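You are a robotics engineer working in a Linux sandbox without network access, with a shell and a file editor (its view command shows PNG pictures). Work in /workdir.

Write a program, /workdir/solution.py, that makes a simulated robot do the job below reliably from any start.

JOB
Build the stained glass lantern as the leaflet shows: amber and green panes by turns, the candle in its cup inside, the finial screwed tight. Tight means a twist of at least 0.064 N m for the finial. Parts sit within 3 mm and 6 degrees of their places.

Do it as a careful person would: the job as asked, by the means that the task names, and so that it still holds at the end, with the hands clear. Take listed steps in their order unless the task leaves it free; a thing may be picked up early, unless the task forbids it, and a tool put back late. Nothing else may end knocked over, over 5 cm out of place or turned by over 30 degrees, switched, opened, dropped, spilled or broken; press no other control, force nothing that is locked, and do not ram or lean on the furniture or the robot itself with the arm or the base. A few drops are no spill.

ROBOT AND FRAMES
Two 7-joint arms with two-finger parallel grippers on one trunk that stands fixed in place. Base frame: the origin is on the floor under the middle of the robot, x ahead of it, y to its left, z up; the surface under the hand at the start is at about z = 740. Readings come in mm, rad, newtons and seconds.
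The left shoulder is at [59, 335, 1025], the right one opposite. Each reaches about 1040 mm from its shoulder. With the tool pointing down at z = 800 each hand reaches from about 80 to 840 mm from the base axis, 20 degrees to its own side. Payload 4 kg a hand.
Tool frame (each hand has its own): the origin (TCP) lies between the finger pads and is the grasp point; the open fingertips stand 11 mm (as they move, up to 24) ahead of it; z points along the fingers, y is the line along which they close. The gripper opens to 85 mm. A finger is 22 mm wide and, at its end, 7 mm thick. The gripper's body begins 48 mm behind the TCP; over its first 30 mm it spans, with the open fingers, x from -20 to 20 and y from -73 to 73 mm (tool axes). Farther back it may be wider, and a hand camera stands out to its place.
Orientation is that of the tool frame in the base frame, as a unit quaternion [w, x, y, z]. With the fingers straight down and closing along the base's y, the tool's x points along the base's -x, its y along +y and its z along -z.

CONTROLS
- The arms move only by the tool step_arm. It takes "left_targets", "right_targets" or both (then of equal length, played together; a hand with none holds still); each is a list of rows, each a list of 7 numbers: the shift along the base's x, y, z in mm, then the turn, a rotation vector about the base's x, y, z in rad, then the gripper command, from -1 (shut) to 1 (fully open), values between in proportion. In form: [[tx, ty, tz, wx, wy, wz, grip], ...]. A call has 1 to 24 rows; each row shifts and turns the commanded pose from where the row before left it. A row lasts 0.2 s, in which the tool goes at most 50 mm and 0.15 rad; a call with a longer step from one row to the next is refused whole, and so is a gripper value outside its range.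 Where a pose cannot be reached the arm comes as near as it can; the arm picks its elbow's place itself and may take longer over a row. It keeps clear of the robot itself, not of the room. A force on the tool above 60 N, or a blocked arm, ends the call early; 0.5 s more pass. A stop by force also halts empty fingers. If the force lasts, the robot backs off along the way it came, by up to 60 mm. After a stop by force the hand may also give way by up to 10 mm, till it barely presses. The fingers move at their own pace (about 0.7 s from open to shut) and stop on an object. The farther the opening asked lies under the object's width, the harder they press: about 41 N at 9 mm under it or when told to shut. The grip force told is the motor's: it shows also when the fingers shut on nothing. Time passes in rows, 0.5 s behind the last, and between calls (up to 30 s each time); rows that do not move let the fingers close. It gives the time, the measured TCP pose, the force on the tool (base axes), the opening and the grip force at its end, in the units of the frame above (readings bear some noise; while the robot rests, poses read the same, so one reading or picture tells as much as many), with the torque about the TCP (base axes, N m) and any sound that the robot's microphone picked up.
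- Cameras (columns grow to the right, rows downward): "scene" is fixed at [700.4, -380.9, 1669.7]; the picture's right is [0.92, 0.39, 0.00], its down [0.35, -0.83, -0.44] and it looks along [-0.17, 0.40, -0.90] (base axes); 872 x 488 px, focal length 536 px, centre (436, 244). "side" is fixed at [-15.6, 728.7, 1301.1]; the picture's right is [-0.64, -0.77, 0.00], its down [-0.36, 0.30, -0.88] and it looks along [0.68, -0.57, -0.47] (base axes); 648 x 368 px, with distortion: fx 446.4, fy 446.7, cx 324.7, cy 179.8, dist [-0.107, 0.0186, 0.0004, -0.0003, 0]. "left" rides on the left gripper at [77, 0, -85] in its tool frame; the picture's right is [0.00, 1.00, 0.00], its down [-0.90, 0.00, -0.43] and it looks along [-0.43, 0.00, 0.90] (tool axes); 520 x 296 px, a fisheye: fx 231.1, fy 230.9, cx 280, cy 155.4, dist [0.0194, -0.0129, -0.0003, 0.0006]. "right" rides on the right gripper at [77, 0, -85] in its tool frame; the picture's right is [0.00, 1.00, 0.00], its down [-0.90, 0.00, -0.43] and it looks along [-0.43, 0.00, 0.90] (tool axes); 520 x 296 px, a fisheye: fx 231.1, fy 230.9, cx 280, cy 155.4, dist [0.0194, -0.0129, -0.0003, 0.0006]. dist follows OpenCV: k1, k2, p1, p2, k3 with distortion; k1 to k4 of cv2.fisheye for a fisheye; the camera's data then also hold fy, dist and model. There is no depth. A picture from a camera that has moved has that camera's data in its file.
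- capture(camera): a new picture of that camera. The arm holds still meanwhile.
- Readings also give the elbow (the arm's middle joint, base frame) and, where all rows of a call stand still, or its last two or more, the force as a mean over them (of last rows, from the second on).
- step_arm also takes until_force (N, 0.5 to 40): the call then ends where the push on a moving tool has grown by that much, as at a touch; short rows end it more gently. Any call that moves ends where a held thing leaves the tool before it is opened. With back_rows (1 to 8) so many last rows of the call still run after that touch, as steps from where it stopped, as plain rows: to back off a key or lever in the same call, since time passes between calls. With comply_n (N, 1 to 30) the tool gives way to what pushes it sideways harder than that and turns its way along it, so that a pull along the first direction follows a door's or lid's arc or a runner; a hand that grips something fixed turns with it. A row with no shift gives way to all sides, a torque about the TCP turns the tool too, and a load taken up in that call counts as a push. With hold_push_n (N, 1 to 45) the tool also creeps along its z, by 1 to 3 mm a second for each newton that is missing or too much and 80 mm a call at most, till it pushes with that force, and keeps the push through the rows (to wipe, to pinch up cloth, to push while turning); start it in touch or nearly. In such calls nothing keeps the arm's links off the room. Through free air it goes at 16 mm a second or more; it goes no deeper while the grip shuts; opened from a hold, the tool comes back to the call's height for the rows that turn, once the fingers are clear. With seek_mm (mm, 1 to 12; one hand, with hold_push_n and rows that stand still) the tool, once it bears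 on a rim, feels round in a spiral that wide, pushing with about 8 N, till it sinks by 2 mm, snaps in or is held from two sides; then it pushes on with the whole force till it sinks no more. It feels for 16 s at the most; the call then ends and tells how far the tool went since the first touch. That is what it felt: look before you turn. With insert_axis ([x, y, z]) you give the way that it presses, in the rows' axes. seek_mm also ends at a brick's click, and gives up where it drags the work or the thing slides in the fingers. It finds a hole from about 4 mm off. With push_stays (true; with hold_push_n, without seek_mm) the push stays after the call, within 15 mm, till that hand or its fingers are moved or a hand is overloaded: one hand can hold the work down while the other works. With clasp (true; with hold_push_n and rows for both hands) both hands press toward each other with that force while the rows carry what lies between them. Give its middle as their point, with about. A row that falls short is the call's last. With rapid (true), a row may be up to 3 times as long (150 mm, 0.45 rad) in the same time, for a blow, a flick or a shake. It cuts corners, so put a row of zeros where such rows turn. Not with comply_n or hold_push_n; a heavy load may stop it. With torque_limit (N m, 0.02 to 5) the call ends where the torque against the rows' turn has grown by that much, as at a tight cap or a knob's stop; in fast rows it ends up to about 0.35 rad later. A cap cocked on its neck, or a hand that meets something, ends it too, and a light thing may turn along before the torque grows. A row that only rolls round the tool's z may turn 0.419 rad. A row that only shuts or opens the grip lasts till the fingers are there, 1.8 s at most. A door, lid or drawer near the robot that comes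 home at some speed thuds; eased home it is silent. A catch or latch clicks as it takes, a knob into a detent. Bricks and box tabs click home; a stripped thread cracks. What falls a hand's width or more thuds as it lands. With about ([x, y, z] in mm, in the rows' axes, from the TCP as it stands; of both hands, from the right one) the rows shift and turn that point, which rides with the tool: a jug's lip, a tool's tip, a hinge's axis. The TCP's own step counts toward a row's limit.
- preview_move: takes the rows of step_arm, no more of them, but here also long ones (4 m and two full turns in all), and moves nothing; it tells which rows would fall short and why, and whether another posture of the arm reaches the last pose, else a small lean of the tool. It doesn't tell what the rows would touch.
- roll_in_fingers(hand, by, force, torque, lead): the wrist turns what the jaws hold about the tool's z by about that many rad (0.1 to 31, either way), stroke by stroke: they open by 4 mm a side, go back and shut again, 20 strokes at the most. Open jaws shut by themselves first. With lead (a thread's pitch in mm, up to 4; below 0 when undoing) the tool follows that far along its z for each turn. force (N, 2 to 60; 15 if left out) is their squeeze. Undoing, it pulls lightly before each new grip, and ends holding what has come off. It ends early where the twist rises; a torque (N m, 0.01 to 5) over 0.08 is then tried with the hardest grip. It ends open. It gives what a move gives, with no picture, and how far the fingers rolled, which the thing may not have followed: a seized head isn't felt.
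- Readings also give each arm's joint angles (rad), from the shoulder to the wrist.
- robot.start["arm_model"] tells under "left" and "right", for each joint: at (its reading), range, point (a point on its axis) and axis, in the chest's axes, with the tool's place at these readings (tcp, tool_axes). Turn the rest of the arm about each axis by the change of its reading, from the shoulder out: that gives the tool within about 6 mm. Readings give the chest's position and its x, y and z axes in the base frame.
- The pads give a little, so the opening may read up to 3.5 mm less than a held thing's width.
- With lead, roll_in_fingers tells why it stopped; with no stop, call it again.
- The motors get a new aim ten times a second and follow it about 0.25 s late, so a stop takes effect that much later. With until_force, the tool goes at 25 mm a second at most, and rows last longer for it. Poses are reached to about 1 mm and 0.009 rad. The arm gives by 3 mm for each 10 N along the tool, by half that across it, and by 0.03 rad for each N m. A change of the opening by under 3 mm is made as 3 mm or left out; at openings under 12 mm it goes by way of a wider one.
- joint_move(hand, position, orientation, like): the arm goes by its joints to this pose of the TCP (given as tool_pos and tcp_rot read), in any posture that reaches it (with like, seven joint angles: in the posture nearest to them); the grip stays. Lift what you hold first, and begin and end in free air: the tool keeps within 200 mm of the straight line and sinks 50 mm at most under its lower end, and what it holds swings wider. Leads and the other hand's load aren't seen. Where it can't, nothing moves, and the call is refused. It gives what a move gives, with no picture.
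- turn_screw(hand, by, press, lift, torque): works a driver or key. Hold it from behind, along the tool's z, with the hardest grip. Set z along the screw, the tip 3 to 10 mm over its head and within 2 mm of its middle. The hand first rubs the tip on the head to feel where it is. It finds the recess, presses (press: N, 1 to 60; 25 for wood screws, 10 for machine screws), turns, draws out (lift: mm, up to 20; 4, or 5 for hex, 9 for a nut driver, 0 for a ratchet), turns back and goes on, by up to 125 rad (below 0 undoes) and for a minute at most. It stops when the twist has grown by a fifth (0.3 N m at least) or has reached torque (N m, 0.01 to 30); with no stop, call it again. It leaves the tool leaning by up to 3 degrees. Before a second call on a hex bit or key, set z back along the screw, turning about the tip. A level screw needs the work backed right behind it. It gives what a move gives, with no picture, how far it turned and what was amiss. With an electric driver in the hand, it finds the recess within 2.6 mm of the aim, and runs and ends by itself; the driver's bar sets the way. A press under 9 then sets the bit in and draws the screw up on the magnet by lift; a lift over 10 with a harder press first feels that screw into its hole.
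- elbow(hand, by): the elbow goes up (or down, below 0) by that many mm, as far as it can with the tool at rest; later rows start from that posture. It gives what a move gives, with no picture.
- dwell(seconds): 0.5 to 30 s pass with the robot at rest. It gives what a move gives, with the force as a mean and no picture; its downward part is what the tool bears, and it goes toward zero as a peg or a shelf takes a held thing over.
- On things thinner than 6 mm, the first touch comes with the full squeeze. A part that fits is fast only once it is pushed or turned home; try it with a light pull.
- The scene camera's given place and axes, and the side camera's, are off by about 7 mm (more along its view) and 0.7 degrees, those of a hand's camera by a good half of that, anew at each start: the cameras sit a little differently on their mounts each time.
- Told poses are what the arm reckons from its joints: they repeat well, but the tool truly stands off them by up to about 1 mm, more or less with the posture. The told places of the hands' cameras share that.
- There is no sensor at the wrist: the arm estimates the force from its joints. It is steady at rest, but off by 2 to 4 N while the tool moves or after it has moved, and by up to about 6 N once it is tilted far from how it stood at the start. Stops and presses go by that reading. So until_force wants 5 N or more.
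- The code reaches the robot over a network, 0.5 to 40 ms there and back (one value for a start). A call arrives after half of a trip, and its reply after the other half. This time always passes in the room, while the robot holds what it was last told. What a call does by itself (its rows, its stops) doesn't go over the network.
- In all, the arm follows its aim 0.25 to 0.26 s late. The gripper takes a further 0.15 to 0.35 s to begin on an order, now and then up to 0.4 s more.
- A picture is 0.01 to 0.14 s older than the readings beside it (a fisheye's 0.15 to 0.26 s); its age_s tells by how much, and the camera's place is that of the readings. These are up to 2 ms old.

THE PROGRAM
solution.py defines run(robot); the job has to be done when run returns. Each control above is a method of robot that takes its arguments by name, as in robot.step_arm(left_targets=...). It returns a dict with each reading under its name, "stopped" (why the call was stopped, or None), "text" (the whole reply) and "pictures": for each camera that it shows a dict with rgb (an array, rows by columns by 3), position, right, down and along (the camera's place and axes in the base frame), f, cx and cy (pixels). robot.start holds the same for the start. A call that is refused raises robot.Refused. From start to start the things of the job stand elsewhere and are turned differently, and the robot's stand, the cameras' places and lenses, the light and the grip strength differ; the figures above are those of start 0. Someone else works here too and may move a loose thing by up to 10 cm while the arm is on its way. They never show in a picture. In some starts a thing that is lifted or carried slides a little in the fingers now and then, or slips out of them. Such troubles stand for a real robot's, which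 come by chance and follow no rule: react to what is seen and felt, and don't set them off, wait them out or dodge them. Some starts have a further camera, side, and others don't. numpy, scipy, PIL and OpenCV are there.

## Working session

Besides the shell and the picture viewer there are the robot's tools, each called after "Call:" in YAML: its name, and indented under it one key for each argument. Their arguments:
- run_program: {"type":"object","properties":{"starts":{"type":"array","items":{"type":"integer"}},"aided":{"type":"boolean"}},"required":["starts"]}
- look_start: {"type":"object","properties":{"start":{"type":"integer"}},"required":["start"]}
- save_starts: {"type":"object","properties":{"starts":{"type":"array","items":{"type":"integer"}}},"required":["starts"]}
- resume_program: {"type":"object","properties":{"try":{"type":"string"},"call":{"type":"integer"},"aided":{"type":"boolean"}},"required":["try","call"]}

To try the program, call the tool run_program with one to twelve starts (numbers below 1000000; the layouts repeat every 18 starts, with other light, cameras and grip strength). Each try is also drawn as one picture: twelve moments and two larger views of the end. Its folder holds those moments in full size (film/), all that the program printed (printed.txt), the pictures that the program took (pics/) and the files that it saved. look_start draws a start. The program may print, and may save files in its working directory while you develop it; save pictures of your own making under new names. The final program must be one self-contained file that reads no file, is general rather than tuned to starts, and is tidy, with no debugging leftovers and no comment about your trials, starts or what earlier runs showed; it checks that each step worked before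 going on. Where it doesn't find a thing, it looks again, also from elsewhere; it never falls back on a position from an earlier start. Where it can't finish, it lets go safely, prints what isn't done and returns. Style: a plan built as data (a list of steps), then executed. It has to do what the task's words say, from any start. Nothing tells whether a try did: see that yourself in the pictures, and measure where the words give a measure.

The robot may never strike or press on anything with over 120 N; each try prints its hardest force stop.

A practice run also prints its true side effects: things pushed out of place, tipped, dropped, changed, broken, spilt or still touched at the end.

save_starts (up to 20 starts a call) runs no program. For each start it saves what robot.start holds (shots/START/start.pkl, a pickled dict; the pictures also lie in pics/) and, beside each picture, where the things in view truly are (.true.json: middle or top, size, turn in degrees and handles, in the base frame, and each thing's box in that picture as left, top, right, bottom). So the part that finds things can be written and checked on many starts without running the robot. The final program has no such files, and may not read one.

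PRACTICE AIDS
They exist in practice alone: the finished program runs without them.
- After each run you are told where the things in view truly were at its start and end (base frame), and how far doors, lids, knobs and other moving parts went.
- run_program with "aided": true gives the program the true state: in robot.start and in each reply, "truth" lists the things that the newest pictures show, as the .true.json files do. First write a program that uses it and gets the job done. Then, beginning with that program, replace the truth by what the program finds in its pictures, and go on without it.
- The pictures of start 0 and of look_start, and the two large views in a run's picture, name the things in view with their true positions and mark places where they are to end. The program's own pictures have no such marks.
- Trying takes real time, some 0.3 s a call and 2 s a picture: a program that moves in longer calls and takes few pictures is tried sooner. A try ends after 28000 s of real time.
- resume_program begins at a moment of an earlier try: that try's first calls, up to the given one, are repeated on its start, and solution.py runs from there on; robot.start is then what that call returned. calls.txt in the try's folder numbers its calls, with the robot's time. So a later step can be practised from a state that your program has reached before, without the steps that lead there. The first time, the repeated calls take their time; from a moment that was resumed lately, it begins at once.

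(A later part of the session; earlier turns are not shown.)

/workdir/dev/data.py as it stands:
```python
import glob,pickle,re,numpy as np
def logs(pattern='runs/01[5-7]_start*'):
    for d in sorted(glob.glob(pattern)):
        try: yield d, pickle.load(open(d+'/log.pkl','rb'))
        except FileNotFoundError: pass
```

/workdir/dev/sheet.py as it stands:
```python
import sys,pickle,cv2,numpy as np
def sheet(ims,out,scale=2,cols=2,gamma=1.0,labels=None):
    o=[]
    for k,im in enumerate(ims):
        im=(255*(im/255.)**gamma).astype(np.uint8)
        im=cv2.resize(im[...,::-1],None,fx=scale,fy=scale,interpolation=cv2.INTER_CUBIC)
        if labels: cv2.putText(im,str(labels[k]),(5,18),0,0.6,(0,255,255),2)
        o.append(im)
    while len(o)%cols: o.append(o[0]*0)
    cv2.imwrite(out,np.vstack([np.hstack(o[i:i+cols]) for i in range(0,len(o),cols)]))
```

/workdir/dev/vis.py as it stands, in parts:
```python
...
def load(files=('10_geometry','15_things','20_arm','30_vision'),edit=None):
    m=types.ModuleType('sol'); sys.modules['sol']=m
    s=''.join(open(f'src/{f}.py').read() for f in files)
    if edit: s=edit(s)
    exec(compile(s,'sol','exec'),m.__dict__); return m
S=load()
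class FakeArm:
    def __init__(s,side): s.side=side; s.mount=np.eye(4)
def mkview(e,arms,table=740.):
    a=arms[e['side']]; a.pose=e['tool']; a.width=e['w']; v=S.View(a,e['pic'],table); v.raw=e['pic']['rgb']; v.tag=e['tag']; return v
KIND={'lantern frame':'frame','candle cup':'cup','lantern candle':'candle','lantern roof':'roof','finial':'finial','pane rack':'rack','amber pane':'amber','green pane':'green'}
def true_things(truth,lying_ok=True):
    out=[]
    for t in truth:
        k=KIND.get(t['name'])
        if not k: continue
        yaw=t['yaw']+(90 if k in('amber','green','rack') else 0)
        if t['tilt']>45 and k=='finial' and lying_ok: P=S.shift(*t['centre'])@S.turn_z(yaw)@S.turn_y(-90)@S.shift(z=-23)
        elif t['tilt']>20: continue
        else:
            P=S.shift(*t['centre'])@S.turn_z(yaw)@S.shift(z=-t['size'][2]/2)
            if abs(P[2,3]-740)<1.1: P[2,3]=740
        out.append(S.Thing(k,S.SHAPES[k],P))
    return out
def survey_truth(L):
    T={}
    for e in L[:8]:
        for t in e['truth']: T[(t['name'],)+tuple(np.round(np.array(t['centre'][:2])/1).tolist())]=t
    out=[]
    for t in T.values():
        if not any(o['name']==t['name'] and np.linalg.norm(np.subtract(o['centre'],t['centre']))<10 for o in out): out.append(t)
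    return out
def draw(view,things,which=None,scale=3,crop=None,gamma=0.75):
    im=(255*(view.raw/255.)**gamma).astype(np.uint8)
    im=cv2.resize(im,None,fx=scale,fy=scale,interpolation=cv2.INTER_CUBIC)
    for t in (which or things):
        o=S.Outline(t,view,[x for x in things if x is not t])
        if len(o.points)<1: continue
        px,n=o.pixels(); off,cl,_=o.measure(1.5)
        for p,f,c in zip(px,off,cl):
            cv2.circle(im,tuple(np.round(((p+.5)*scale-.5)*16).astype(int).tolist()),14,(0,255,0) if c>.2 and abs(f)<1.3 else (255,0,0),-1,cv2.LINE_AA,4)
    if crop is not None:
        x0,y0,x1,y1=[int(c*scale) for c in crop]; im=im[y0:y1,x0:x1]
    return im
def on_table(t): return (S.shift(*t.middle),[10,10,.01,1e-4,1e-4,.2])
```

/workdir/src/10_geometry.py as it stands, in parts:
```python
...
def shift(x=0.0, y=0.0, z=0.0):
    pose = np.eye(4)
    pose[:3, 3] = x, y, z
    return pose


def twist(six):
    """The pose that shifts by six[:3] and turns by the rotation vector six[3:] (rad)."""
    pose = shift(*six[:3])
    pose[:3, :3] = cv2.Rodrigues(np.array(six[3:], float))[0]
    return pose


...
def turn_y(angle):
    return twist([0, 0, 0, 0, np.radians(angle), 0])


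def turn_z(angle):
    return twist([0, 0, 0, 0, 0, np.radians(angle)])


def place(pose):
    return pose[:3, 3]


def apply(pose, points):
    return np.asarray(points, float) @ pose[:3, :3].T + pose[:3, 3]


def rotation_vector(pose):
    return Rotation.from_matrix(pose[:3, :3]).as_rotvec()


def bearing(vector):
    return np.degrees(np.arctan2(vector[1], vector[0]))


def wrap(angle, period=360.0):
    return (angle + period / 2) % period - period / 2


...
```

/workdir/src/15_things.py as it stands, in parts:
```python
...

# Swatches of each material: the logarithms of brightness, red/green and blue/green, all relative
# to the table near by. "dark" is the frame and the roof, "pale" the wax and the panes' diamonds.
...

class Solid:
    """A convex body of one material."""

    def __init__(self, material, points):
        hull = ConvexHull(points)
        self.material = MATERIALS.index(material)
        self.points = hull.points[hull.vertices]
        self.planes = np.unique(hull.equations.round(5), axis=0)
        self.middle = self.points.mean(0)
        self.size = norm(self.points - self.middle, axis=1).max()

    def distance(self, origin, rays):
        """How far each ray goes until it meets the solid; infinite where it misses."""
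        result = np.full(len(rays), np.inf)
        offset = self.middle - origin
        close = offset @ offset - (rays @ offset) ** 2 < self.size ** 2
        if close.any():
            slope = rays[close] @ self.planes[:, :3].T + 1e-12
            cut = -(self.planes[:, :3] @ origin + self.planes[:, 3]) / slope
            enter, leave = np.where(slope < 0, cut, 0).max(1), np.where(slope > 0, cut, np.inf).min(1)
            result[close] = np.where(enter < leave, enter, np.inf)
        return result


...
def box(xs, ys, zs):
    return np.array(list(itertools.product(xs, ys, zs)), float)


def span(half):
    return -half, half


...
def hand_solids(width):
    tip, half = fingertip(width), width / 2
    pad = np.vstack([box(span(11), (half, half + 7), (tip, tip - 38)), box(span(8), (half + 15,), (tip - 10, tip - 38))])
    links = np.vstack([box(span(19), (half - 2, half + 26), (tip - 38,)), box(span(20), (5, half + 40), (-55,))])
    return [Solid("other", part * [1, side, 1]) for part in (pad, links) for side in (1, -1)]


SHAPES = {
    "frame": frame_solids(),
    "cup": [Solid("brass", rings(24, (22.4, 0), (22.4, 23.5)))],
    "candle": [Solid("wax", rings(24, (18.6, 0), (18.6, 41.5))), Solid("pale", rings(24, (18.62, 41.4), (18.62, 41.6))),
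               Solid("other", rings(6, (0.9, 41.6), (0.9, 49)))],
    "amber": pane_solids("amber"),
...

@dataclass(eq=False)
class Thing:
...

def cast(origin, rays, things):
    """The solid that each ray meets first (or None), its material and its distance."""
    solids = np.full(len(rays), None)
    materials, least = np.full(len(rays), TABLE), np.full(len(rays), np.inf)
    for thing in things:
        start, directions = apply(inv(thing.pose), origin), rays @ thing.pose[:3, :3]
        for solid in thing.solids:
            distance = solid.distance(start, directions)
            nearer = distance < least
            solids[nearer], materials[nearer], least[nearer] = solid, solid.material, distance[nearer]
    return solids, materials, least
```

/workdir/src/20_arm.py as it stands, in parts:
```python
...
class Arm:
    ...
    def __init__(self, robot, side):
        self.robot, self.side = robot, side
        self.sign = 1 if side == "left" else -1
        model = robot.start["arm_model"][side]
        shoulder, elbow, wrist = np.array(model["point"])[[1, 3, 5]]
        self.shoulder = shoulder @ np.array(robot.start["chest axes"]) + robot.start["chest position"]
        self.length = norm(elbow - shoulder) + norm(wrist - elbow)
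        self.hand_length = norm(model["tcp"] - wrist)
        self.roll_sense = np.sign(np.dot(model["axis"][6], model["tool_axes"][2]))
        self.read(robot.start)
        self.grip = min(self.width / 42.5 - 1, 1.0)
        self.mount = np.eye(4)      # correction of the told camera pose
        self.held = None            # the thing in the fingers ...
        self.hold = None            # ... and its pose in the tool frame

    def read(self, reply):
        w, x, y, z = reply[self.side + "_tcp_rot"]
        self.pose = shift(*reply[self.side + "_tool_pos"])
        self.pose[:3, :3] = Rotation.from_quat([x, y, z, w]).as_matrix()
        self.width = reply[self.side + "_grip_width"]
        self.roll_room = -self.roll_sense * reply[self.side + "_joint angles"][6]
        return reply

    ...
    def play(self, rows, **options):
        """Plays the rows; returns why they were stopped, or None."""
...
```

```bash
cd /workdir && python - <<'E'
s=open('src/15_things.py').read()
a=s.index('# Swatches of each'); b=s.index('class Solid')
s=s[:a]+'''# The colour of each material as the logarithms of brightness, red/green and blue/green, all relative
# to the table near by: their means, spreads and correlations. "dark" is the frame and the roof,
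# "pale" the candle's top and the panes' diamonds, "other" the fingers and the panes' rims.
PALETTE = {
    "table": ((0.0, 0.0, 0.0), (0.08, 0.011, 0.023), (0.0, 0.1, 0.1)),
    "dark": ((-1.18, 0.19, -0.29), (0.4, 0.042, 0.093), (-0.4, 0.6, -0.7)),
    "brass": ((-0.55, 0.31, -0.87), (0.38, 0.094, 0.28), (-0.65, 0.55, -0.85)),
    "wood": ((-0.25, 0.22, -0.35), (0.29, 0.026, 0.05), (-0.3, 0.5, -0.5)),
    "amber": ((-0.66, 0.4, -0.79), (0.33, 0.07, 0.34), (-0.2, 0.3, -0.8)),
    "green": ((-0.83, -0.32, -0.45), (0.3, 0.22, 0.15), (0.1, 0.6, 0.3)),
    "pale": ((0.08, 0.06, -0.12), (0.33, 0.042, 0.087), (-0.7, 0.75, -0.85)),
    "wax": ((-0.11, 0.04, -0.11), (0.28, 0.015, 0.05), (-0.1, 0.6, -0.3)),
    "other": ((-1.1, 0.01, -0.05), (0.5, 0.029, 0.06), (0.1, 0.3, -0.2)),
}
MATERIALS = list(PALETTE)
TABLE, OTHER = MATERIALS.index("table"), MATERIALS.index("other")


'''+s[b:]
a=s.index('@dataclass'); b=s.index('def cast')
s=s[:a]+'''def turns(pose, period, step):
    return [turn_z(angle) @ pose for angle in range(0, period, step)]


def lying(height, length):
    """The pose of a thing that lies on its side, with its middle over the origin."""
    return shift(z=height) @ turn_y(90) @ shift(z=-length / 2)


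UPRIGHT = np.eye(4)
RESTS = {       # how each kind of thing may rest on the table
    "frame": turns(UPRIGHT, 60, 10),
    "roof": turns(UPRIGHT, 60, 10),
    "rack": turns(UPRIGHT, 180, 10),
    "cup": [UPRIGHT, *turns(lying(22.4, 23.5), 180, 20)],
    "candle": [UPRIGHT, *turns(lying(18.6, 41.5), 360, 20)],
    "finial": [UPRIGHT, *turns(lying(12.1, 46), 360, 15)],
    "amber": turns(lying(2, 100), 180, 15),
    "green": turns(lying(2, 100), 180, 15),
}


class Thing:
    """A thing rides on its carrier, which is another thing, an arm or None for the table."""

    def __init__(self, kind, seat=None, carrier=None, solids=None):
        self.kind, self.seat, self.carrier = kind, seat, carrier
        self.solids = solids or SHAPES[kind]
        self.corners = np.vstack([solid.points for solid in self.solids])
        self.materials = list({solid.material for solid in self.solids})

    @property
    def pose(self):
        return self.seat if self.carrier is None else self.carrier.pose @ self.seat

    @pose.setter
    def pose(self, pose):
        self.seat = pose if self.carrier is None else inv(self.carrier.pose) @ pose

    def hand_over(self, carrier):
        pose, self.carrier = self.pose, carrier
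        self.pose = pose

    def rides_on(self, other):
        return self.carrier is other or isinstance(self.carrier, Thing) and self.carrier.rides_on(other)

    @property
    def middle(self):
        return apply(self.pose, [0, 0, self.corners[:, 2].max() / 2])


'''+s[b:]
s=s.replace('''        start, directions = apply(inv(thing.pose), origin), rays @ thing.pose[:3, :3]
''','''        pose = thing.pose
        start, directions = (origin - place(pose)) @ pose[:3, :3], rays @ pose[:3, :3]
''')
open('src/15_things.py','w').write(s)
E
cat > src/30_vision.py <<'E'


# --------------------------------------------------------------------------------------- vision

TABLE_Z = 740.0
WORKSPACE = np.array([[250.0, 860.0], [-550.0, 680.0]])     # where things are looked for: x and y
CELL = 4.0                                                  # of the grid that is searched


def colour_odds(features):
    """For each pixel, how likely each material is, by heavy-tailed bell curves."""
    odds = []
    for mean, spread, (a, b, c) in PALETTE.values():
        whiten = inv(np.linalg.cholesky([[1, a, b], [a, 1, c], [b, c, 1]])) / spread
        distance = cv2.transform(cv2.transform(features, np.c_[whiten, -whiten @ mean]) ** 2, np.ones((1, 3)))
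        odds.append(cv2.pow(4 + distance, -3.5) * np.float32(np.linalg.det(whiten)))
    return np.dstack(odds) / sum(odds)[..., None]


def sample(image, pixels):
    pixels = pixels.astype(np.float32)
    return cv2.remap(image, pixels[..., 0], pixels[..., 1], cv2.INTER_LINEAR)


class View:
    """A picture of a hand's fisheye camera."""

    def __init__(self, arm, picture):
        self.arm = arm
        self.told = shift(*picture["position"])
        self.told[:3, :3] = Rotation.from_matrix(np.transpose([picture[k] for k in ("right", "down", "along")])).as_matrix()
        self.focal = np.array([picture["f"], picture["fy"]])
        self.centre = np.array([picture["cx"], picture["cy"]])
        self.bend = np.array([*picture["dist"][::-1], 1.0])
        self.hand = Thing("hand", arm.pose, solids=hand_solids(arm.width))
        self.size = picture["rgb"].shape[1::-1]
        self.grid = np.stack(np.meshgrid(*(np.arange(1.5, length, 4) for length in self.size)), -1)
        self.rgb = picture["rgb"].astype(np.float32)
        self.odds = colour_odds(self.balance())

    @property
    def pose(self):
        return self.told @ self.arm.mount

    def project(self, points):
        local = apply(inv(self.pose), points)
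        off_axis = norm(local[..., :2], axis=-1, keepdims=True) + 1e-9
        angle = np.arctan2(off_axis, local[..., 2:])
        bent = angle * np.polyval(self.bend, np.minimum(angle, 1.3) ** 2)
        return self.centre + self.focal * local[..., :2] / off_axis * bent

    def rays(self, pixels):
        flat = (pixels - self.centre) / self.focal
        angle = bent = norm(flat, axis=-1, keepdims=True) + 1e-9
        for _ in range(4):
            angle = bent / np.polyval(self.bend, angle ** 2)
        return np.concatenate([flat / bent * np.sin(angle), np.cos(angle)], -1) @ self.pose[:3, :3].T

    def inside(self, pixels, margin=3):
        return (((pixels > margin) & (pixels < np.subtract(self.size, 1 + margin))).all(-1)
                & (norm((pixels - self.centre) / self.focal, axis=-1) < 1.08))

    def free_of(self, things):
        """Which points of the picture's coarse grid show neither the hand nor one of the things."""
        distances = cast(place(self.pose), self.rays(self.grid).reshape(-1, 3), [self.hand, *things])[2]
        return self.inside(self.grid, 0) & ~ndimage.binary_dilation(np.isfinite(distances).reshape(self.grid.shape[:2]))

    def balance(self):
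        """Balances the picture on the table's grey. Returns each pixel's colour as in the PALETTE."""
        rays, origin = self.rays(self.grid), place(self.pose)
        ground = origin[:2] + rays[..., :2] * (origin[2] - TABLE_Z) / np.maximum(-rays[..., 2:], 1e-3)
        table = self.free_of([]) & ((ground > WORKSPACE[:, 0] + 40) & (ground < WORKSPACE[:, 1] - 80)).all(-1)
        small = cv2.resize(self.rgb, table.shape[::-1], interpolation=cv2.INTER_AREA) + 1
        bright, tint = small.mean(2), small / small.mean(2, keepdims=True)
        table &= bright > 0.55 * np.percentile(bright[table], 80)
        self.arm.whites.append(np.median(tint[table], axis=0))
        off_white = np.abs(tint - np.median(self.arm.whites, axis=0)).max(2)
        table &= off_white < max(0.025, np.percentile(off_white[table], 10))
        level = np.median(bright[table])
        self.rgb /= np.median(tint[table], axis=0) * level
        light = ((ndimage.gaussian_filter(table * bright / level, 6) + 0.02)
                 / (ndimage.gaussian_filter(table.astype(np.float32), 6) + 0.02))
        red, green, blue = cv2.split(cv2.GaussianBlur(self.rgb, (0, 0), 0.7) / cv2.resize(light, self.size)[..., None] + 0.05)
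        return np.log(np.dstack([(red + green + blue) / 3.15, red / green, blue / green])).astype(np.float32)


class Outline:
    """Points on those edges of a thing that a view should show, given the other things."""

    def __init__(self, thing, view, things):
        self.thing, self.view = thing, view
        pose = thing.pose
        eye = apply(inv(pose), place(view.pose))
        points, tangents, owners = [], [], []
        for solid in thing.solids:
            ahead = (solid.middle - eye) / norm(solid.middle - eye)
            across = np.cross(ahead, np.eye(3)[np.abs(ahead).argmin()])
            rays = solid.points - eye
            flat = rays @ np.transpose([across, np.cross(ahead, across)]) / np.maximum(rays @ ahead, 1)[:, None]
            corners = solid.points[cv2.convexHull(flat.astype(np.float32), returnPoints=False)[:, 0]]
            corners = np.vstack([corners, corners[:1]])
            lengths = norm(np.diff(view.project(apply(pose, corners)), axis=0), axis=1) + 1e-6
            marks = np.r_[0, lengths.cumsum()]
            steps = np.arange(0, marks[-1], max(2.0, np.sqrt(marks[-1]) / 6))
            side = np.searchsorted(marks, steps, "right") - 1
            tangents.append(np.diff(corners, axis=0)[side] / lengths[side, None])
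            points.append(corners[side] + tangents[-1] * (steps - marks[side])[:, None])
            owners += [solid] * len(steps)
        self.points, self.tangents = np.vstack(points), np.vstack(tangents)
        pixels, normals = self.pixels()
        rays = view.rays(np.vstack([pixels - 0.5 * normals, pixels + 2.0 * normals]))
        scene = dict.fromkeys([thing, view.hand, *things])
        solids, materials, distances = (a.reshape(2, -1) for a in cast(place(view.pose), rays, scene))
        keep = (view.inside(pixels) & (solids[0] == np.array(owners)) & (materials[0] != materials[1])
                & (distances[1] > distances[0] - 8) & ~np.isin(solids[1], view.hand.solids))
        if thing is view.hand:
            keep &= np.isin(solids[0], thing.solids[:2])
        self.points, self.tangents, self.materials = self.points[keep], self.tangents[keep], materials[:, keep]

    def pixels(self):
        """Where the points lie in the picture, and the edge's outward normals there."""
        pixels, further = self.view.project(apply(self.thing.pose, [self.points, self.points + 0.1 * self.tangents]))
        along = (further - pixels) / (norm(further - pixels, axis=1, keepdims=True) + 1e-9)
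        return pixels, along[:, ::-1] * [1, -1]

    def measure(self, reach):
        """Looks across the edge, about reach pixels far. Returns for each point how far out the edge
        is seen, how clear it is (0 to 1), whether it confirms the pose, and how the point's pixel
        moves out as the point shifts."""
        pixels, normals = self.pixels()
        steps = np.arange(-np.ceil(1.6 * reach) - 3, np.ceil(1.6 * reach) + 3.1, 0.5)
        lines = pixels[:, None] + steps[:, None] * normals[:, None]
        colour, odds = sample(self.view.rgb, lines), sample(self.view.odds, lines)
        own = odds[:, (steps < -0.7) & (steps > -3.2)][..., self.thing.materials].sum(2).max(1)
        narrow, wide = colour[:, 6:-2] - colour[:, 2:-6], colour[:, 8:] - colour[:, :-8]
        slope = np.maximum((narrow * wide).sum(2) / (norm(wide, axis=2) + 1e-3), 0)
        rows = np.arange(len(pixels))
        inner = odds[rows, :, self.materials[0]] - odds[rows, :, self.materials[1]]
        fitting = np.clip(0.25 + inner[:, :-8] - inner[:, 8:], 0.03, 1)
        steps = steps[4:-4]
        peaks = (slope[:, 1:-1] >= slope[:, :-2]) & (slope[:, 1:-1] > slope[:, 2:])
        score = (np.sqrt(slope) * fitting * np.exp(-0.5 * (steps / reach) ** 2))[:, 1:-1] * peaks
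        best = score.argmax(1) + 1
        before, top, after = (slope[rows, best + k] for k in (-1, 0, 1))
        offset = steps[best] + 0.25 * np.clip((after - before) / (2 * top - before - after + 1e-6), -2, 2)
        clearness = np.clip(top / 0.12 - 0.15, 0, 1) * (score.max(1) > 0) * np.minimum(4 * fitting[rows, best], 1)
        moved = self.view.project(apply(self.thing.pose, self.points) + 0.1 * np.eye(3)[:, None])
        confirms = (clearness > 0.12) & (np.abs(offset) < 1.5) & (own > 0.3)
        return offset, clearness, confirms, ((moved - pixels) * normals).sum(2).T / 0.1


def outlines(thing, views, things):
    found = (Outline(thing, view, things) for view in views if view.inside(view.project(apply(thing.pose, thing.corners))).any())
    return [outline for outline in found if len(outline.points) > 3]


def quality(thing, views, things):
    """The share of the thing's outline that the views confirm; low where little of it is in view."""
    confirms = [outline.measure(1.5)[2] for outline in outlines(thing, views, things)]
    return sum(part.sum() for part in confirms) / max(sum(map(len, confirms)), 40)


def pull(points, gradient, pivot):
    """How the points' pixels move out as a body shifts along and turns about the pivot's axes."""
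    return np.hstack([gradient @ pivot[:3, :3], np.cross(points - place(pivot), gradient) @ pivot[:3, :3]])


def adjust(free, views, things, reaches=(5, 3, 1.5), mount_play=None):
    """Moves things till their outlines lie on the edges in the views, and with mount_play the cameras
    on their mounts too. free gives for each thing a pivot and its play: how far it is likely to
    shift along and to turn about the pivot's axes."""
    bodies = list(free) + (list(dict.fromkeys(view.arm for view in views)) if mount_play else [])
    plays = [free[body][1] if body in free else mount_play for body in bodies]
    spread = np.concatenate([[*play[:3], *np.radians(play[3:])] for play in plays]) + 1e-5
    slot = {body: slice(6 * k, 6 * k + 6) for k, body in enumerate(bodies)}
    total = np.zeros(len(spread))
    for reach in reaches:
        edges = [outline for thing in free for outline in
                 outlines(thing, [view for view in views if thing.kind != "hand" or thing is view.hand], things)]
        for _ in range(3):
            matrix, vector = np.diag(spread ** -2.0), -total / spread ** 2
            for outline in edges:
                thing, view = outline.thing, outline.view
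                offset, clearness, _, gradient = outline.measure(reach)
                points = apply(thing.pose, outline.points)
                rows = np.zeros((len(points), len(spread)))
                rows[:, slot[thing]] = pull(points, gradient, free[thing][0])
                if mount_play:
                    rows[:, slot[view.arm]] = -pull(points, gradient, view.pose)
                weight = clearness / (1 + (2 * offset / reach) ** 2) * min(1.0, 150 / len(points))
                matrix += rows.T * weight @ rows
                vector += rows.T * weight @ offset
            step = np.linalg.solve(matrix, vector)
            total += step
            for body in bodies:
                if body in free:
                    pivot = free[body][0]
                    body.pose = pivot @ twist(step[slot[body]]) @ inv(pivot) @ body.pose
                else:
                    body.mount = body.mount @ twist(step[slot[body]])


def on_table(thing):
    """The pivot and the play of a thing that stands or lies on the table."""
    return shift(*thing.middle), (10, 10, 0, 0, 0, 12)


def candidates(thing, rests, views, things, area):
    """The most likely poses of the thing in the area, by its colours within its footprint."""
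    riders = [other for other in things if other.rides_on(thing)]
    known = [other for other in things if other is not thing and other not in riders]
    materials = list({material for part in (thing, *riders) for material in part.materials} - {OTHER})
    xs, ys = (np.arange(low - 100, high + 100, CELL) for low, high in area)
    shares = [(view, view.odds[..., materials].sum(2), view.free_of(known).astype(np.float32)) for view in views]
    layers, found = {}, []
    for rest in rests:
        z = TABLE_Z + round(apply(rest, thing.solids[0].middle)[2])
        if z not in layers:
            points = np.stack(np.meshgrid(xs, ys, [z]), -1)[:, :, 0]
            total, weight = 0, 0.05
            for view, share, free in shares:
                pixels = view.project(points)
                trust = sample(free, (pixels - 1.5) / 4)
                total, weight = total + trust * sample(share, pixels), weight + trust
            layers[z] = total / weight
        footprint = np.zeros((53, 53), np.uint8)
        hull = cv2.convexHull(np.int32(16 * (26 + apply(rest, thing.corners)[:, :2] / CELL)))
        cv2.fillConvexPoly(footprint, hull, 1, shift=4)
        distance = ndimage.distance_transform_edt(1 - footprint)
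        ring = (distance > 1) & (distance < 4.5)
        score = cv2.filter2D(layers[z], -1, footprint / footprint.sum() - ring / ring.sum())[25:-25, 25:-25]
        for row, column in np.argwhere((score == ndimage.maximum_filter(score, 9)) & (score > 0.15)):
            found.append((score[row, column], shift(xs[column + 25], ys[row + 25], TABLE_Z) @ rest))
    chosen = []
    for _, pose in sorted(found, key=lambda entry: -entry[0]):
        if all(norm(place(pose) - place(other)) > 25 or norm(rotation_vector(inv(other) @ pose)) > 0.7 for other in chosen):
            chosen.append(pose)
            if len(chosen) == 6:
                break
    return chosen


def search(thing, rests, views, things, area):
    """Puts the thing where the views show it best. Returns how well they show it there."""
    best = 0.0, thing.seat
    for pose in candidates(thing, rests, views, things, area):
        thing.pose = pose
        adjust({thing: on_table(thing)}, views, things)
        best = max(best, (quality(thing, views, things), thing.seat), key=lambda entry: entry[0])
    thing.seat = best[1]
    return best[0]
E
python - <<'E'
s=open('/workdir/dev/vis.py').read()
s=s.replace("s.side=side; s.mount=np.eye(4)","s.side=side; s.mount=np.eye(4); s.whites=[]")
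s=s.replace("def mkview(e,arms,table=740.):","def mkview(e,arms):").replace("S.View(a,e['pic'],table)","S.View(a,e['pic'])")
s=s.replace("S.Thing(k,S.SHAPES[k],P)","S.Thing(k,P)").replace("S.Outline(t,view,[x for x in things if x is not t])","S.Outline(t,view,things)")
s=s.replace("off,cl,_=o.measure(1.5)","off,cl,ok,_=o.measure(1.5)").replace("for p,f,c in zip(px,off,cl):","for p,c in zip(px,ok):").replace("if c>.2 and abs(f)<1.3 else","if c else")
s=s.replace("def on_table(t): return (S.shift(*t.middle),[10,10,.01,1e-4,1e-4,.2])","on_table=S.on_table")
s="import os; os.environ['OMP_NUM_THREADS']='1'\n"+s
open('/workdir/dev/vis.py','w').write(s)
E
cat > tmp/t2.py <<'E'
import sys,time; sys.path.insert(0,'dev')
from vis import *
for d,L in logs():
    arms={s:FakeArm(s) for s in('left','right')}
    V=[mkview(e,arms) for e in L[:8]]
    S.adjust({v.hand:(np.eye(4),[0]*6) for v in V},V,[],reaches=(10,6,3,1.5),mount_play=(4,4,8,.3,.3,.3))
    q=[round(S.quality(v.hand,[v],[]),1) for v in V]
    H={s:a.mount for s,a in arms.items()}
    T=true_things(survey_truth(L)); P0={t:t.pose for t in T}
    free={t:on_table(t) for t in T if t.kind not in('amber','green')}
    q0=np.array([S.quality(t,V,T) for t in free])
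    S.adjust(free,V,T,mount_play=(2,2,3,.4,.4,.4),reaches=(4,2,1.5))
    print(d[-7:],min(q),[(S.inv(H[s])@a.mount)[:3,3].round(1).tolist() for s,a in arms.items()],q0.min().round(2),np.array([S.quality(t,V,T) for t in free]),np.array([S.norm((t.pose-P0[t])[:3,3]) for t in free]).max().round(1))
E
time python tmp/t2.py
```

```text
_start0 0.5 [[-0.0, 2.9, -0.2], [-0.4, 0.5, 1.6]] 0.47 [0.96 0.92 0.95 0.97 0.94 0.86 0.88] 1.0
_start1 0.6 [[1.7, 2.6, 0.2], [2.0, 3.4, -0.6]] 0.56 [0.96 0.9  0.92 0.96 0.95 0.94 0.91] 1.1
_start2 0.4 [[-0.5, 2.6, 0.1], [-0.3, 2.4, 0.1]] 0.37 [0.92 0.69 0.91 0.98 0.89 0.92 0.9 ] 3.1
_start3 0.5 [[-0.1, 3.0, -1.0], [0.5, 2.6, -0.4]] 0.39 [0.93 0.77 0.91 0.98 0.91 0.88 0.9 ] 1.4
_start4 0.5 [[-0.4, 3.1, -0.3], [1.4, 2.2, 0.4]] 0.48 [0.91 0.62 0.91 0.97 0.84 0.82 0.94] 2.0
start23 0.6 [[1.3, 3.8, -0.2], [1.0, 2.9, -0.0]] 0.59 [0.91 0.72 0.95 0.96 0.94 0.89 0.95] 1.5
start24 0.4 [[0.4, 1.7, -0.5], [1.1, 3.6, -0.1]] 0.4 [0.91 0.61 0.92 0.99 0.95 0.96 0.94] 2.1
start26 0.6 [[-0.2, 3.8, -1.8], [-0.0, 3.1, -0.2]] 0.58 [0.93 0.7  0.87 0.94 0.94 0.95 0.91] 2.4
start27 0.6 [[0.4, 3.1, -0.1], [0.9, 3.1, 0.3]] 0.46 [0.95 0.56 0.97 0.94 0.94 0.88 0.87] 2.9
start28 0.6 [[0.8, 1.8, 0.3], [1.1, 1.7, 1.7]] 0.42 [0.95 0.67 0.94 0.93 0.93 0.91 0.94] 3.9
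start29 0.5 [[1.2, 3.8, -1.0], [-0.5, 2.4, -0.5]] 0.66 [0.94 0.72 0.89 0.95 0.91 0.92 0.85] 1.6
start30 0.6 [[0.4, 3.0, -0.7], [0.8, 2.8, 0.5]] 0.42 [0.85 0.76 0.96 0.95 0.95 0.94 0.8 ] 2.9
start31 0.6 [[-0.1, 1.4, -0.2], [-0.4, 3.5, -0.0]] 0.4 [0.94 0.5  0.86 0.92 0.96 0.86 0.89] 2.2
start32 0.7 [[0.2, 1.7, 0.6], [1.2, 2.5, 1.5]] 0.48 [0.94 0.63 0.9  0.98 0.96 0.73 0.93] 3.8
start33 0.6 [[0.0, 2.3, -0.7], [1.9, 4.3, -0.6]] 0.44 [0.95 0.88 0.91 0.92 0.94 0.9  0.93] 1.4
start34 0.4 [[0.7, 2.3, -1.0], [1.0, 1.7, -0.0]] 0.56 [0.97 0.83 0.94 0.95 0.92 0.91 0.89] 1.7
real	0m14.617s
user	0m14.055s
sys	0m0.322s
```

```bash
cd /workdir && python - <<'E'
s=open('src/15_things.py').read()
s=s.replace("""    pad = np.vstack([box(span(11), (half, half + 7), (tip, tip - 38)), box(span(8), (half + 15,), (tip - 10, tip - 38))])""","""    pad = np.vstack([box(span(9.7), (half - 0.5, half + 6.5), (tip - 1.2, tip - 38)),
                     box(span(5), (half + 15), (tip - 9.5, tip - 38))])""".replace("(half + 15)","(half + 15,)"))
open('src/15_things.py','w').write(s)
E
cat > tmp/t3.py <<'E'
import sys,time; sys.path.insert(0,'dev')
from vis import *
ims=[]
for d,L in logs(sys.argv[1]):
    arms={s:FakeArm(s) for s in('left','right')}
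    for s,m in pickle.load(open(d+'/mounts.pkl','rb')).items(): arms[s].mount=m
    V=[mkview(e,arms) for e in L[:8]]
    T=true_things(survey_truth(L)); t=[t for t in T if t.kind==sys.argv[2]][0]; P=t.pose
    S.adjust({t:on_table(t)},V,T); print((t.pose-P)[:3,3],S.quality(t,V,T))
    for v in V:
        c=v.project(t.middle)
        if v.inside(c,24) and len(S.Outline(t,v,T).points)>5: x,y=c.astype(int); ims.append(draw(v,T,[t],scale=6,crop=(x-24,y-24,x+24,y+24)))
sheet(ims,'tmp/a.png',scale=1,cols=5)
E
python tmp/t3.py 'runs/017_start[23][1278]' cup
```

```text
[ 2.98 -0.58 -0.  ] 0.5720930232558139
[ 2.99 -0.46 -0.  ] 0.6650717703349283
[ 2.06 -0.86 -0.  ] 0.5
[ 3.74 -1.28 -0.  ] 0.6069651741293532
```

View /workdir/tmp/a.png

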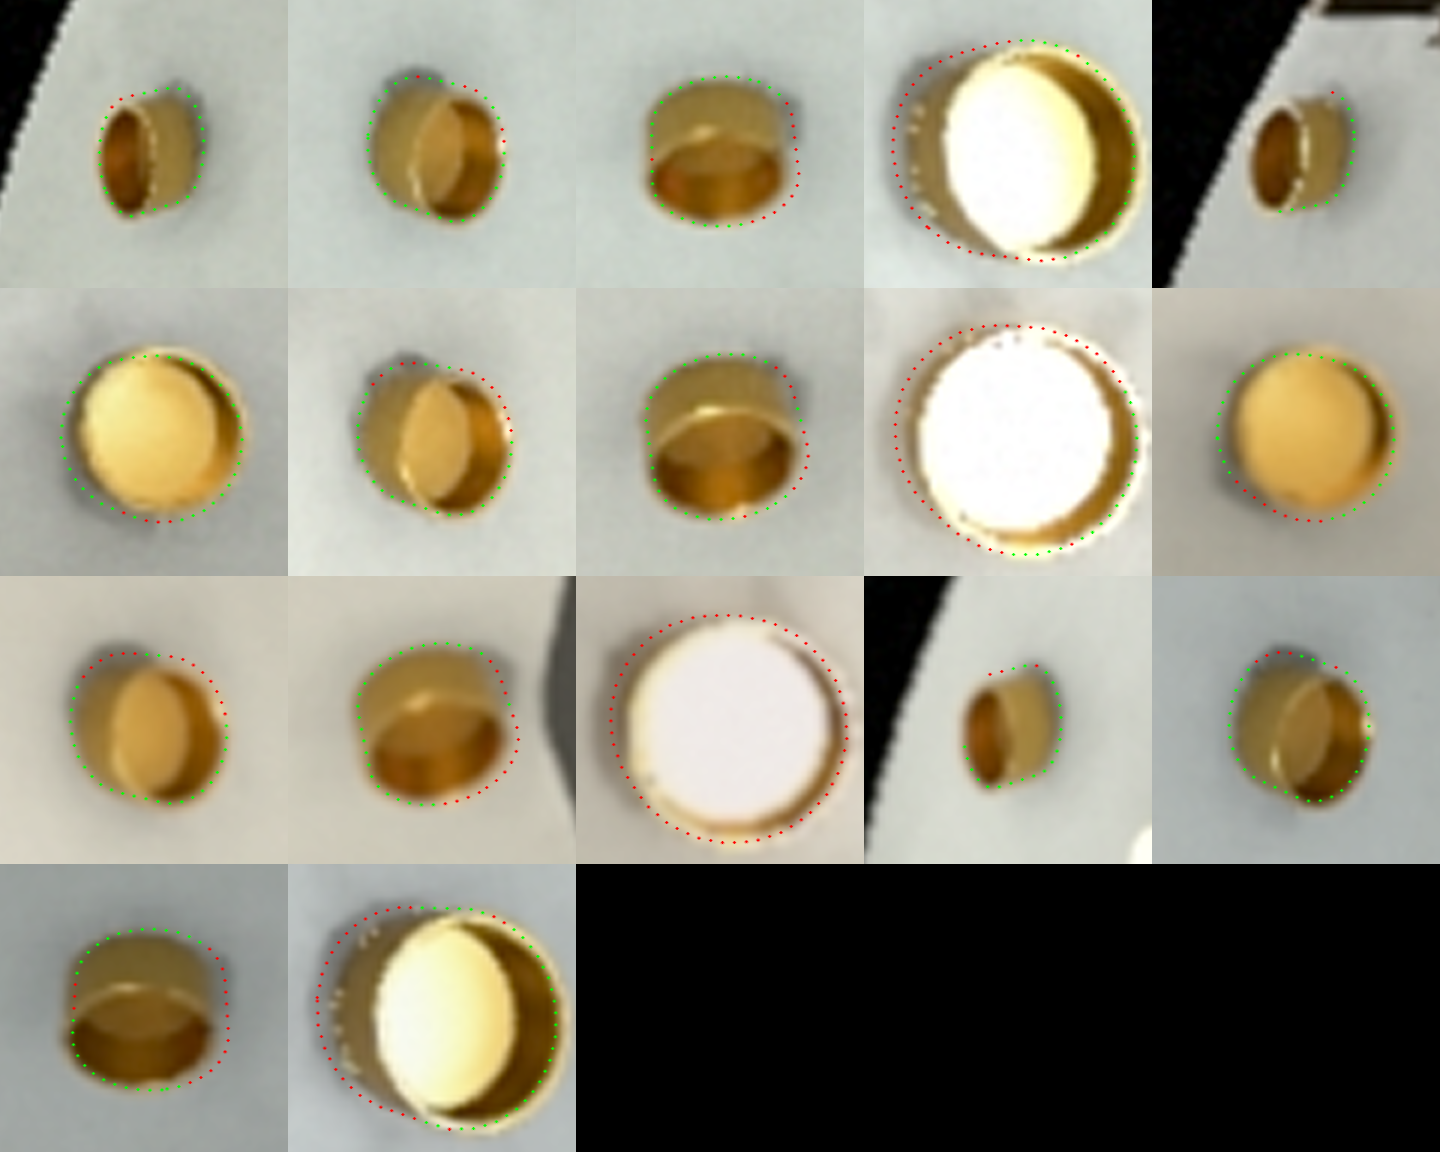

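```bash
cd /workdir && python - <<'E'
s=open('src/30_vision.py').read()
s=s.replace('''        self.odds = colour_odds(self.balance())
''','''        self.odds = colour_odds(self.balance())
        self.odds[picture["rgb"].max(2) > 238] = GLINT
        self.contrast = cv2.transform(self.rgb, CONTRAST)
''')
s=s.replace('''

def colour_odds''','''GLINT = [0.5 * (name in ("brass", "pale")) for name in MATERIALS]     # the odds of an overexposed pixel
CONTRAST = np.array([[0.5, 0.5, 0.5], [1.5, -1.5, 0.0], [1.0, 1.0, -2.0]])    # tints count more than shadows


def colour_odds''',1)
s=s.replace("sample(self.view.rgb, lines)","sample(self.view.contrast, lines)")
s=s.replace('''        inner = odds[rows, :, self.materials[0]] - odds[rows, :, self.materials[1]]
''','''        inner = odds[rows, :, self.materials[0]] - odds[rows, :, self.materials[1]]
        shaded = (self.materials[1] == TABLE) & (self.materials[0] != OTHER)
        inner[shaded] = 0.5 * (inner - odds[..., TABLE] - 2 * odds[..., OTHER])[shaded]
''')
open('src/30_vision.py','w').write(s)
E
python tmp/t2.py; python tmp/t3.py 'runs/017_start[23][1278]' cup
```

```text
_start0 0.5 [[0.0, 0.3, -0.9], [0.1, -1.9, 0.7]] 0.63 [0.95 0.99 0.98 0.96 0.96 0.9  0.93] 1.2
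_start1 0.6 [[0.9, -0.1, -0.7], [1.7, 1.4, -0.9]] 0.85 [0.96 0.93 0.94 0.96 0.96 0.97 0.91] 1.0
_start2 0.3 [[-0.7, -0.2, -0.9], [-0.2, -0.0, -0.9]] 0.65 [0.92 0.82 0.93 0.96 0.9  0.91 0.92] 2.3
_start3 0.3 [[-0.5, 0.7, -1.6], [0.2, 0.2, -1.0]] 0.57 [0.92 0.76 0.94 0.96 0.93 0.95 0.89] 1.4
_start4 0.7 [[-0.5, 0.4, -1.4], [1.2, -0.0, -0.1]] 0.49 [0.92 0.63 0.94 0.96 0.88 0.84 0.93] 2.0
start23 0.9 [[1.1, 1.3, -1.0], [0.5, 0.6, -1.0]] 0.78 [0.91 0.8  0.96 0.98 0.95 0.9  0.96] 1.3
start24 0.5 [[0.1, -0.7, -1.1], [0.7, 1.4, -1.0]] 0.57 [0.9  0.71 0.97 0.99 0.99 0.92 0.94] 2.1
start26 0.6 [[-0.1, 1.3, -2.5], [0.5, 0.9, -0.9]] 0.63 [0.93 0.7  0.92 0.93 0.95 0.95 0.96] 2.4
start27 0.7 [[-0.1, 0.0, -1.1], [0.6, 0.9, -0.0]] 0.72 [0.95 0.83 0.97 0.95 0.96 0.9  0.88] 1.9
start28 0.4 [[0.5, -0.6, -0.4], [1.0, -0.9, 0.5]] 0.5 [0.94 0.85 0.96 0.97 0.95 0.87 0.94] 2.8
start29 0.4 [[1.5, 0.9, -1.7], [-0.8, -0.1, -1.6]] 0.78 [0.93 0.87 0.91 0.94 0.94 0.94 0.87] 1.5
start30 0.7 [[0.3, 0.4, -1.3], [1.3, 0.4, -0.2]] 0.52 [0.85 0.82 0.96 0.95 0.98 0.95 0.83] 2.8
start31 0.6 [[-0.2, -1.1, -1.3], [-0.4, 1.0, -0.9]] 0.48 [0.94 0.49 0.92 0.93 0.97 0.85 0.95] 2.0
start32 0.6 [[-0.4, -1.4, -0.3], [0.7, 0.1, 0.8]] 0.64 [0.93 0.77 0.92 0.98 0.99 0.76 0.93] 2.1
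start33 0.8 [[-0.3, -0.5, -1.6], [1.5, 2.1, -1.3]] 0.65 [0.95 0.91 0.96 0.9  0.97 0.91 0.92] 1.3
start34 0.6 [[0.6, -0.0, -1.6], [0.5, -0.0, -0.6]] 0.84 [0.96 0.94 0.97 0.98 0.95 0.96 0.9 ] 1.7
[0.8  0.04 0.  ] 0.8215962441314554
[ 0.71 -0.16  0.  ] 0.8564593301435407
[ 1.43 -1.16 -0.  ] 0.4900990099009901
[ 0.61 -0.63  0.  ] 0.7889447236180904
```

```bash
cd /workdir && python tmp/t3.py 'runs/01[67]_start*[41]' cup
```

```text
[-0.15 -0.01  0.  ] 0.930635838150289
[0.63 0.16 0.  ] 0.6307692307692307
[-0.18 -1.07  0.  ] 0.7255813953488373
[ 1.43 -1.16 -0.  ] 0.4900990099009901
[-0.48 -0.13  0.  ] 0.9473684210526315
```

View /workdir/tmp/a.png

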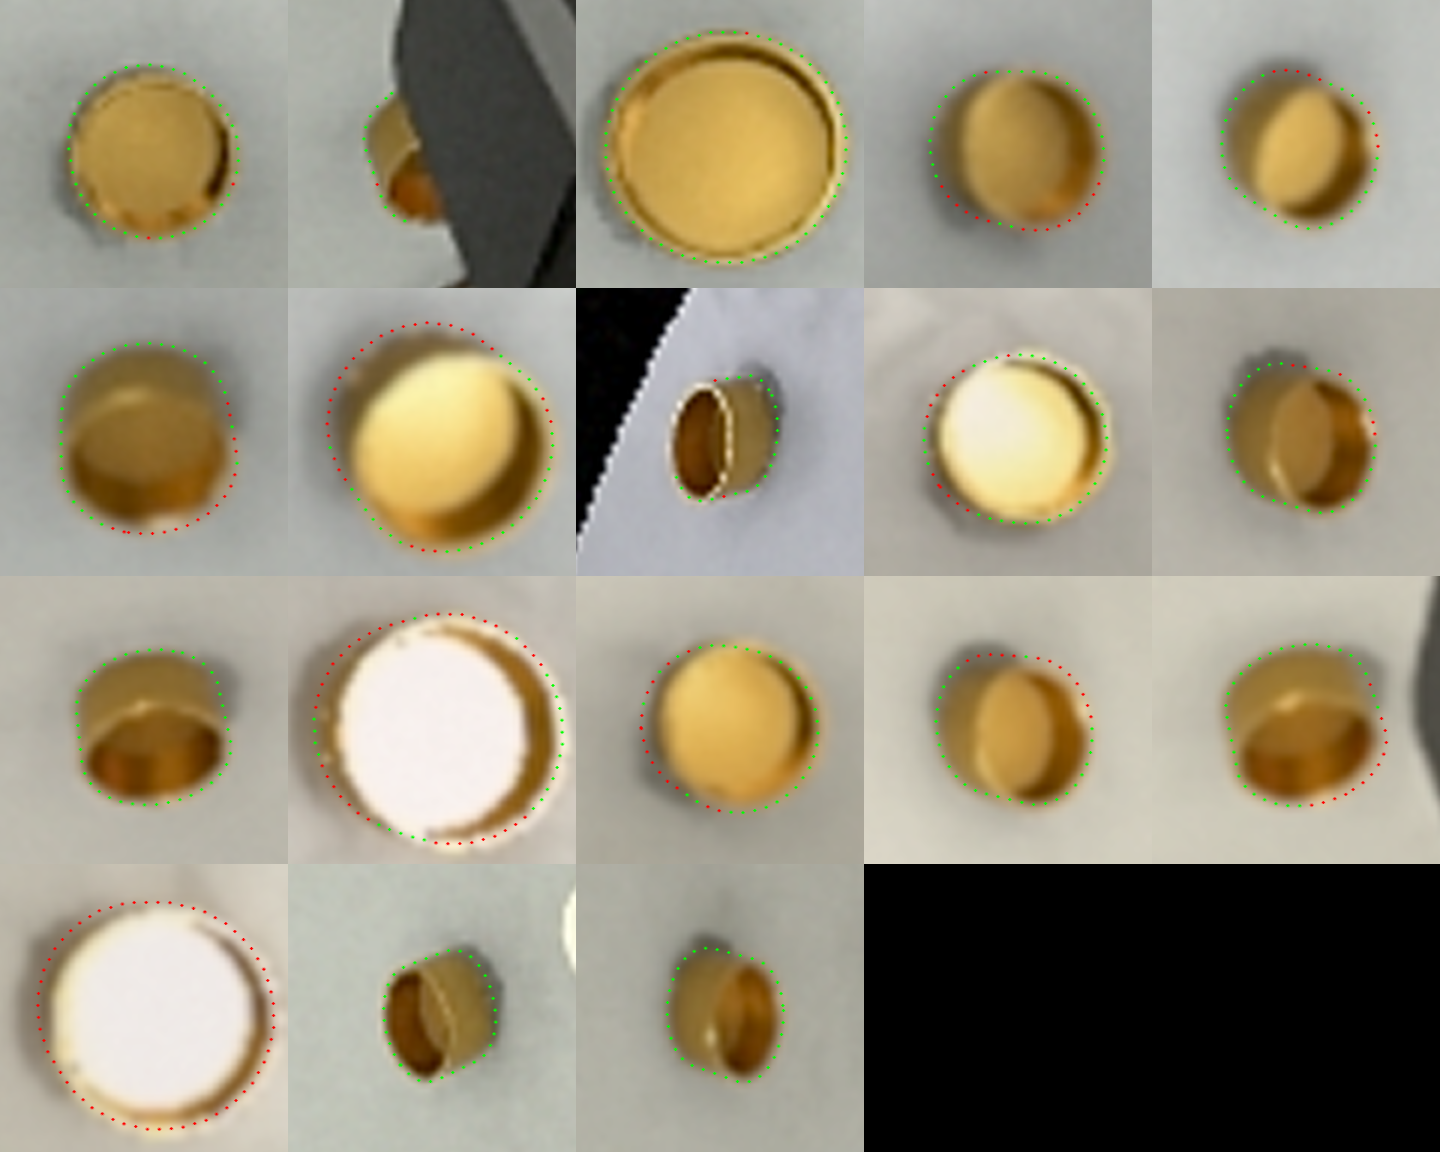

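```bash
cd /workdir && sed -i 's/rings(24, (22.4, 0), (22.4, 23.5))/rings(24, (22, 0), (21.8, 23.5))/' src/15_things.py && sed -i 's/max(2) > 238/max(2) > 230/; s/np.abs(offset) < 1.5) & (own/np.abs(offset) < 1.8) \& (own/' src/30_vision.py && cat > tmp/t4.py <<'E'
import sys,time; sys.path.insert(0,'dev')
from vis import *
def err(t,T):
    c=min([x for x in T if x.kind==t.kind],key=lambda x:S.norm(x.middle-t.middle),default=None)
    if c is None: return 'none'
    per=dict(frame=60,roof=60,rack=180).get(t.kind)
    a=S.wrap(S.bearing(t.pose[:3,0])-S.bearing(c.pose[:3,0]),per) if per else np.degrees(np.arccos(np.clip(t.pose[:3,2]@c.pose[:3,2],-1,1)))
    return '%.1f/%.0f'%(S.norm(c.middle-t.middle),abs(a))
for d,L in logs():
    t0=time.time()
    arms={s:FakeArm(s) for s in('left','right')}
    V=[mkview(e,arms) for e in L[:8]]; T=true_things(survey_truth(L))
    S.adjust({v.hand:(np.eye(4),[0]*6) for v in V},V,[],reaches=(10,6,3,1.5),mount_play=(4,4,8,.3,.3,.3))
    things=[]; out=[]
    for k in ('frame','roof','rack','rack','cal','cup','finial','candle','cal','frame','roof','rack','cup','finial','candle'):
        if k=='cal':
            S.adjust({t:on_table(t) for t in things if t.carrier is None},V,things,mount_play=(2,2,3,.4,.4,.4),reaches=(4,2,1.5)); done=len(out)>5; continue
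        t=S.Thing(k,S.shift()); new=[t]+([S.Thing('amber',S.shift(x,0,8),t) for x in(-48,0,48)] if k=='rack' else [])
        q=S.search(t,S.RESTS[k],V,things+new,S.WORKSPACE)
        if len(out)<7: things+=new; out.append((t,q))
        else: out.append((None,q))
    print(d[-7:],' '.join(f'{t.kind[:3]} {q:.2f} {err(t,T)}' if t else f'{q:.2f}' for t,q in out),'%.0fs'%(time.time()-t0),flush=True)
E
python tmp/t4.py
```

```text
_start0 fra 0.92 0.4/0 roo 0.96 1.0/1 rac 0.88 1.2/1 rac 0.88 0.7/0 cup 0.99 0.3/0 fin 0.98 0.8/0 can 0.97 0.9/0 0.07 0.09 0.64 0.00 0.00 0.68 6s
_start1 fra 0.93 0.9/0 roo 0.97 0.9/0 rac 0.95 0.6/0 rac 0.88 0.3/0 cup 0.95 0.3/0 fin 0.98 1.4/1 can 0.97 0.7/0 0.05 0.04 0.02 0.00 0.00 0.58 6s
_start2 fra 0.90 0.8/0 roo 0.94 0.2/0 rac 0.85 1.0/1 rac 0.80 1.4/0 cup 0.88 1.8/0 fin 0.89 1.8/1 can 0.94 1.2/0 0.08 0.05 0.51 0.00 0.00 0.62 6s
_start3 fra 0.88 0.9/0 roo 0.93 1.4/0 rac 0.91 0.3/1 rac 0.83 1.1/1 cup 0.77 0.2/0 fin 0.96 2.0/2 can 0.95 1.0/0 0.09 0.12 0.66 0.00 0.00 0.67 6s
_start4 fra 0.90 0.3/0 roo 0.94 1.1/0 rac 0.92 0.7/0 rac 0.86 0.6/0 cup 0.77 0.6/0 fin 0.88 1.5/1 can 0.96 0.7/0 0.04 0.05 0.06 0.00 0.00 0.54 6s
start23 fra 0.94 0.4/0 roo 0.98 0.2/0 rac 0.95 0.3/0 rac 0.94 0.7/0 cup 0.90 0.2/0 fin 0.97 1.4/2 can 0.96 0.3/0 0.05 0.06 0.51 0.00 0.00 0.61 6s
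start24 fra 0.91 0.9/0 roo 0.82 0.6/0 rac 0.93 0.8/0 rac 0.82 0.7/0 cup 0.80 0.9/0 fin 0.98 2.0/0 can 0.98 0.8/0 0.04 0.08 0.04 0.00 0.00 0.65 6s
start26 fra 0.90 0.7/1 roo 0.87 2.3/0 rac 0.94 0.9/0 rac 0.93 1.5/0 cup 0.78 1.4/0 fin 0.95 1.2/0 can 0.93 0.2/0 0.04 0.06 0.01 0.00 0.00 0.51 7s
start27 fra 0.92 0.8/0 roo 0.95 0.3/0 rac 0.91 1.3/0 rac 0.86 1.9/0 cup 0.88 1.4/0 fin 0.98 0.5/1 can 0.97 0.9/0 0.07 0.08 0.05 0.00 0.00 0.62 6s
start28 fra 0.92 1.2/0 roo 0.97 0.7/1 rac 0.95 2.4/0 rac 0.87 1.4/0 cup 0.87 1.7/0 fin 0.96 2.6/1 can 0.97 2.5/0 0.08 0.10 0.57 0.00 0.00 0.60 6s
start29 fra 0.92 0.6/0 roo 0.94 1.5/0 rac 0.93 0.3/0 rac 0.86 1.3/0 cup 0.95 0.1/0 fin 0.96 0.1/1 can 0.92 1.3/0 0.09 0.06 0.77 0.04 0.12 0.61 6s
start30 fra 0.81 1.4/0 roo 0.94 2.7/0 rac 0.94 2.2/0 rac 0.75 0.7/1 cup 0.86 2.2/0 fin 0.97 1.5/0 can 0.97 1.6/0 0.04 0.04 0.02 0.00 0.00 0.59 6s
start31 fra 0.92 0.9/0 roo 0.94 0.2/0 rac 0.96 1.3/1 rac 0.74 0.5/0 cup 0.70 0.5/0 fin 0.98 2.0/0 can 0.95 0.9/0 0.17 0.20 0.02 0.19 0.22 0.51 7s
start32 fra 0.93 1.0/0 roo 0.96 0.6/0 rac 0.95 1.3/0 rac 0.85 0.5/0 cup 0.82 1.7/0 fin 0.99 0.5/0 can 0.93 2.2/0 0.05 0.06 0.06 0.00 0.00 0.51 6s
start33 fra 0.92 0.6/1 roo 0.82 0.6/0 rac 0.90 0.6/0 rac 0.88 0.8/0 cup 0.92 0.4/0 fin 0.98 1.4/0 can 0.98 0.6/0 0.09 0.13 0.48 0.00 0.00 0.60 6s
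start34 fra 0.97 0.4/1 roo 0.96 1.7/0 rac 0.95 1.2/0 rac 0.89 0.1/0 cup 0.95 0.6/0 fin 0.95 0.1/1 can 0.95 0.3/0 0.04 0.09 0.07 0.00 0.00 0.75 6s
```

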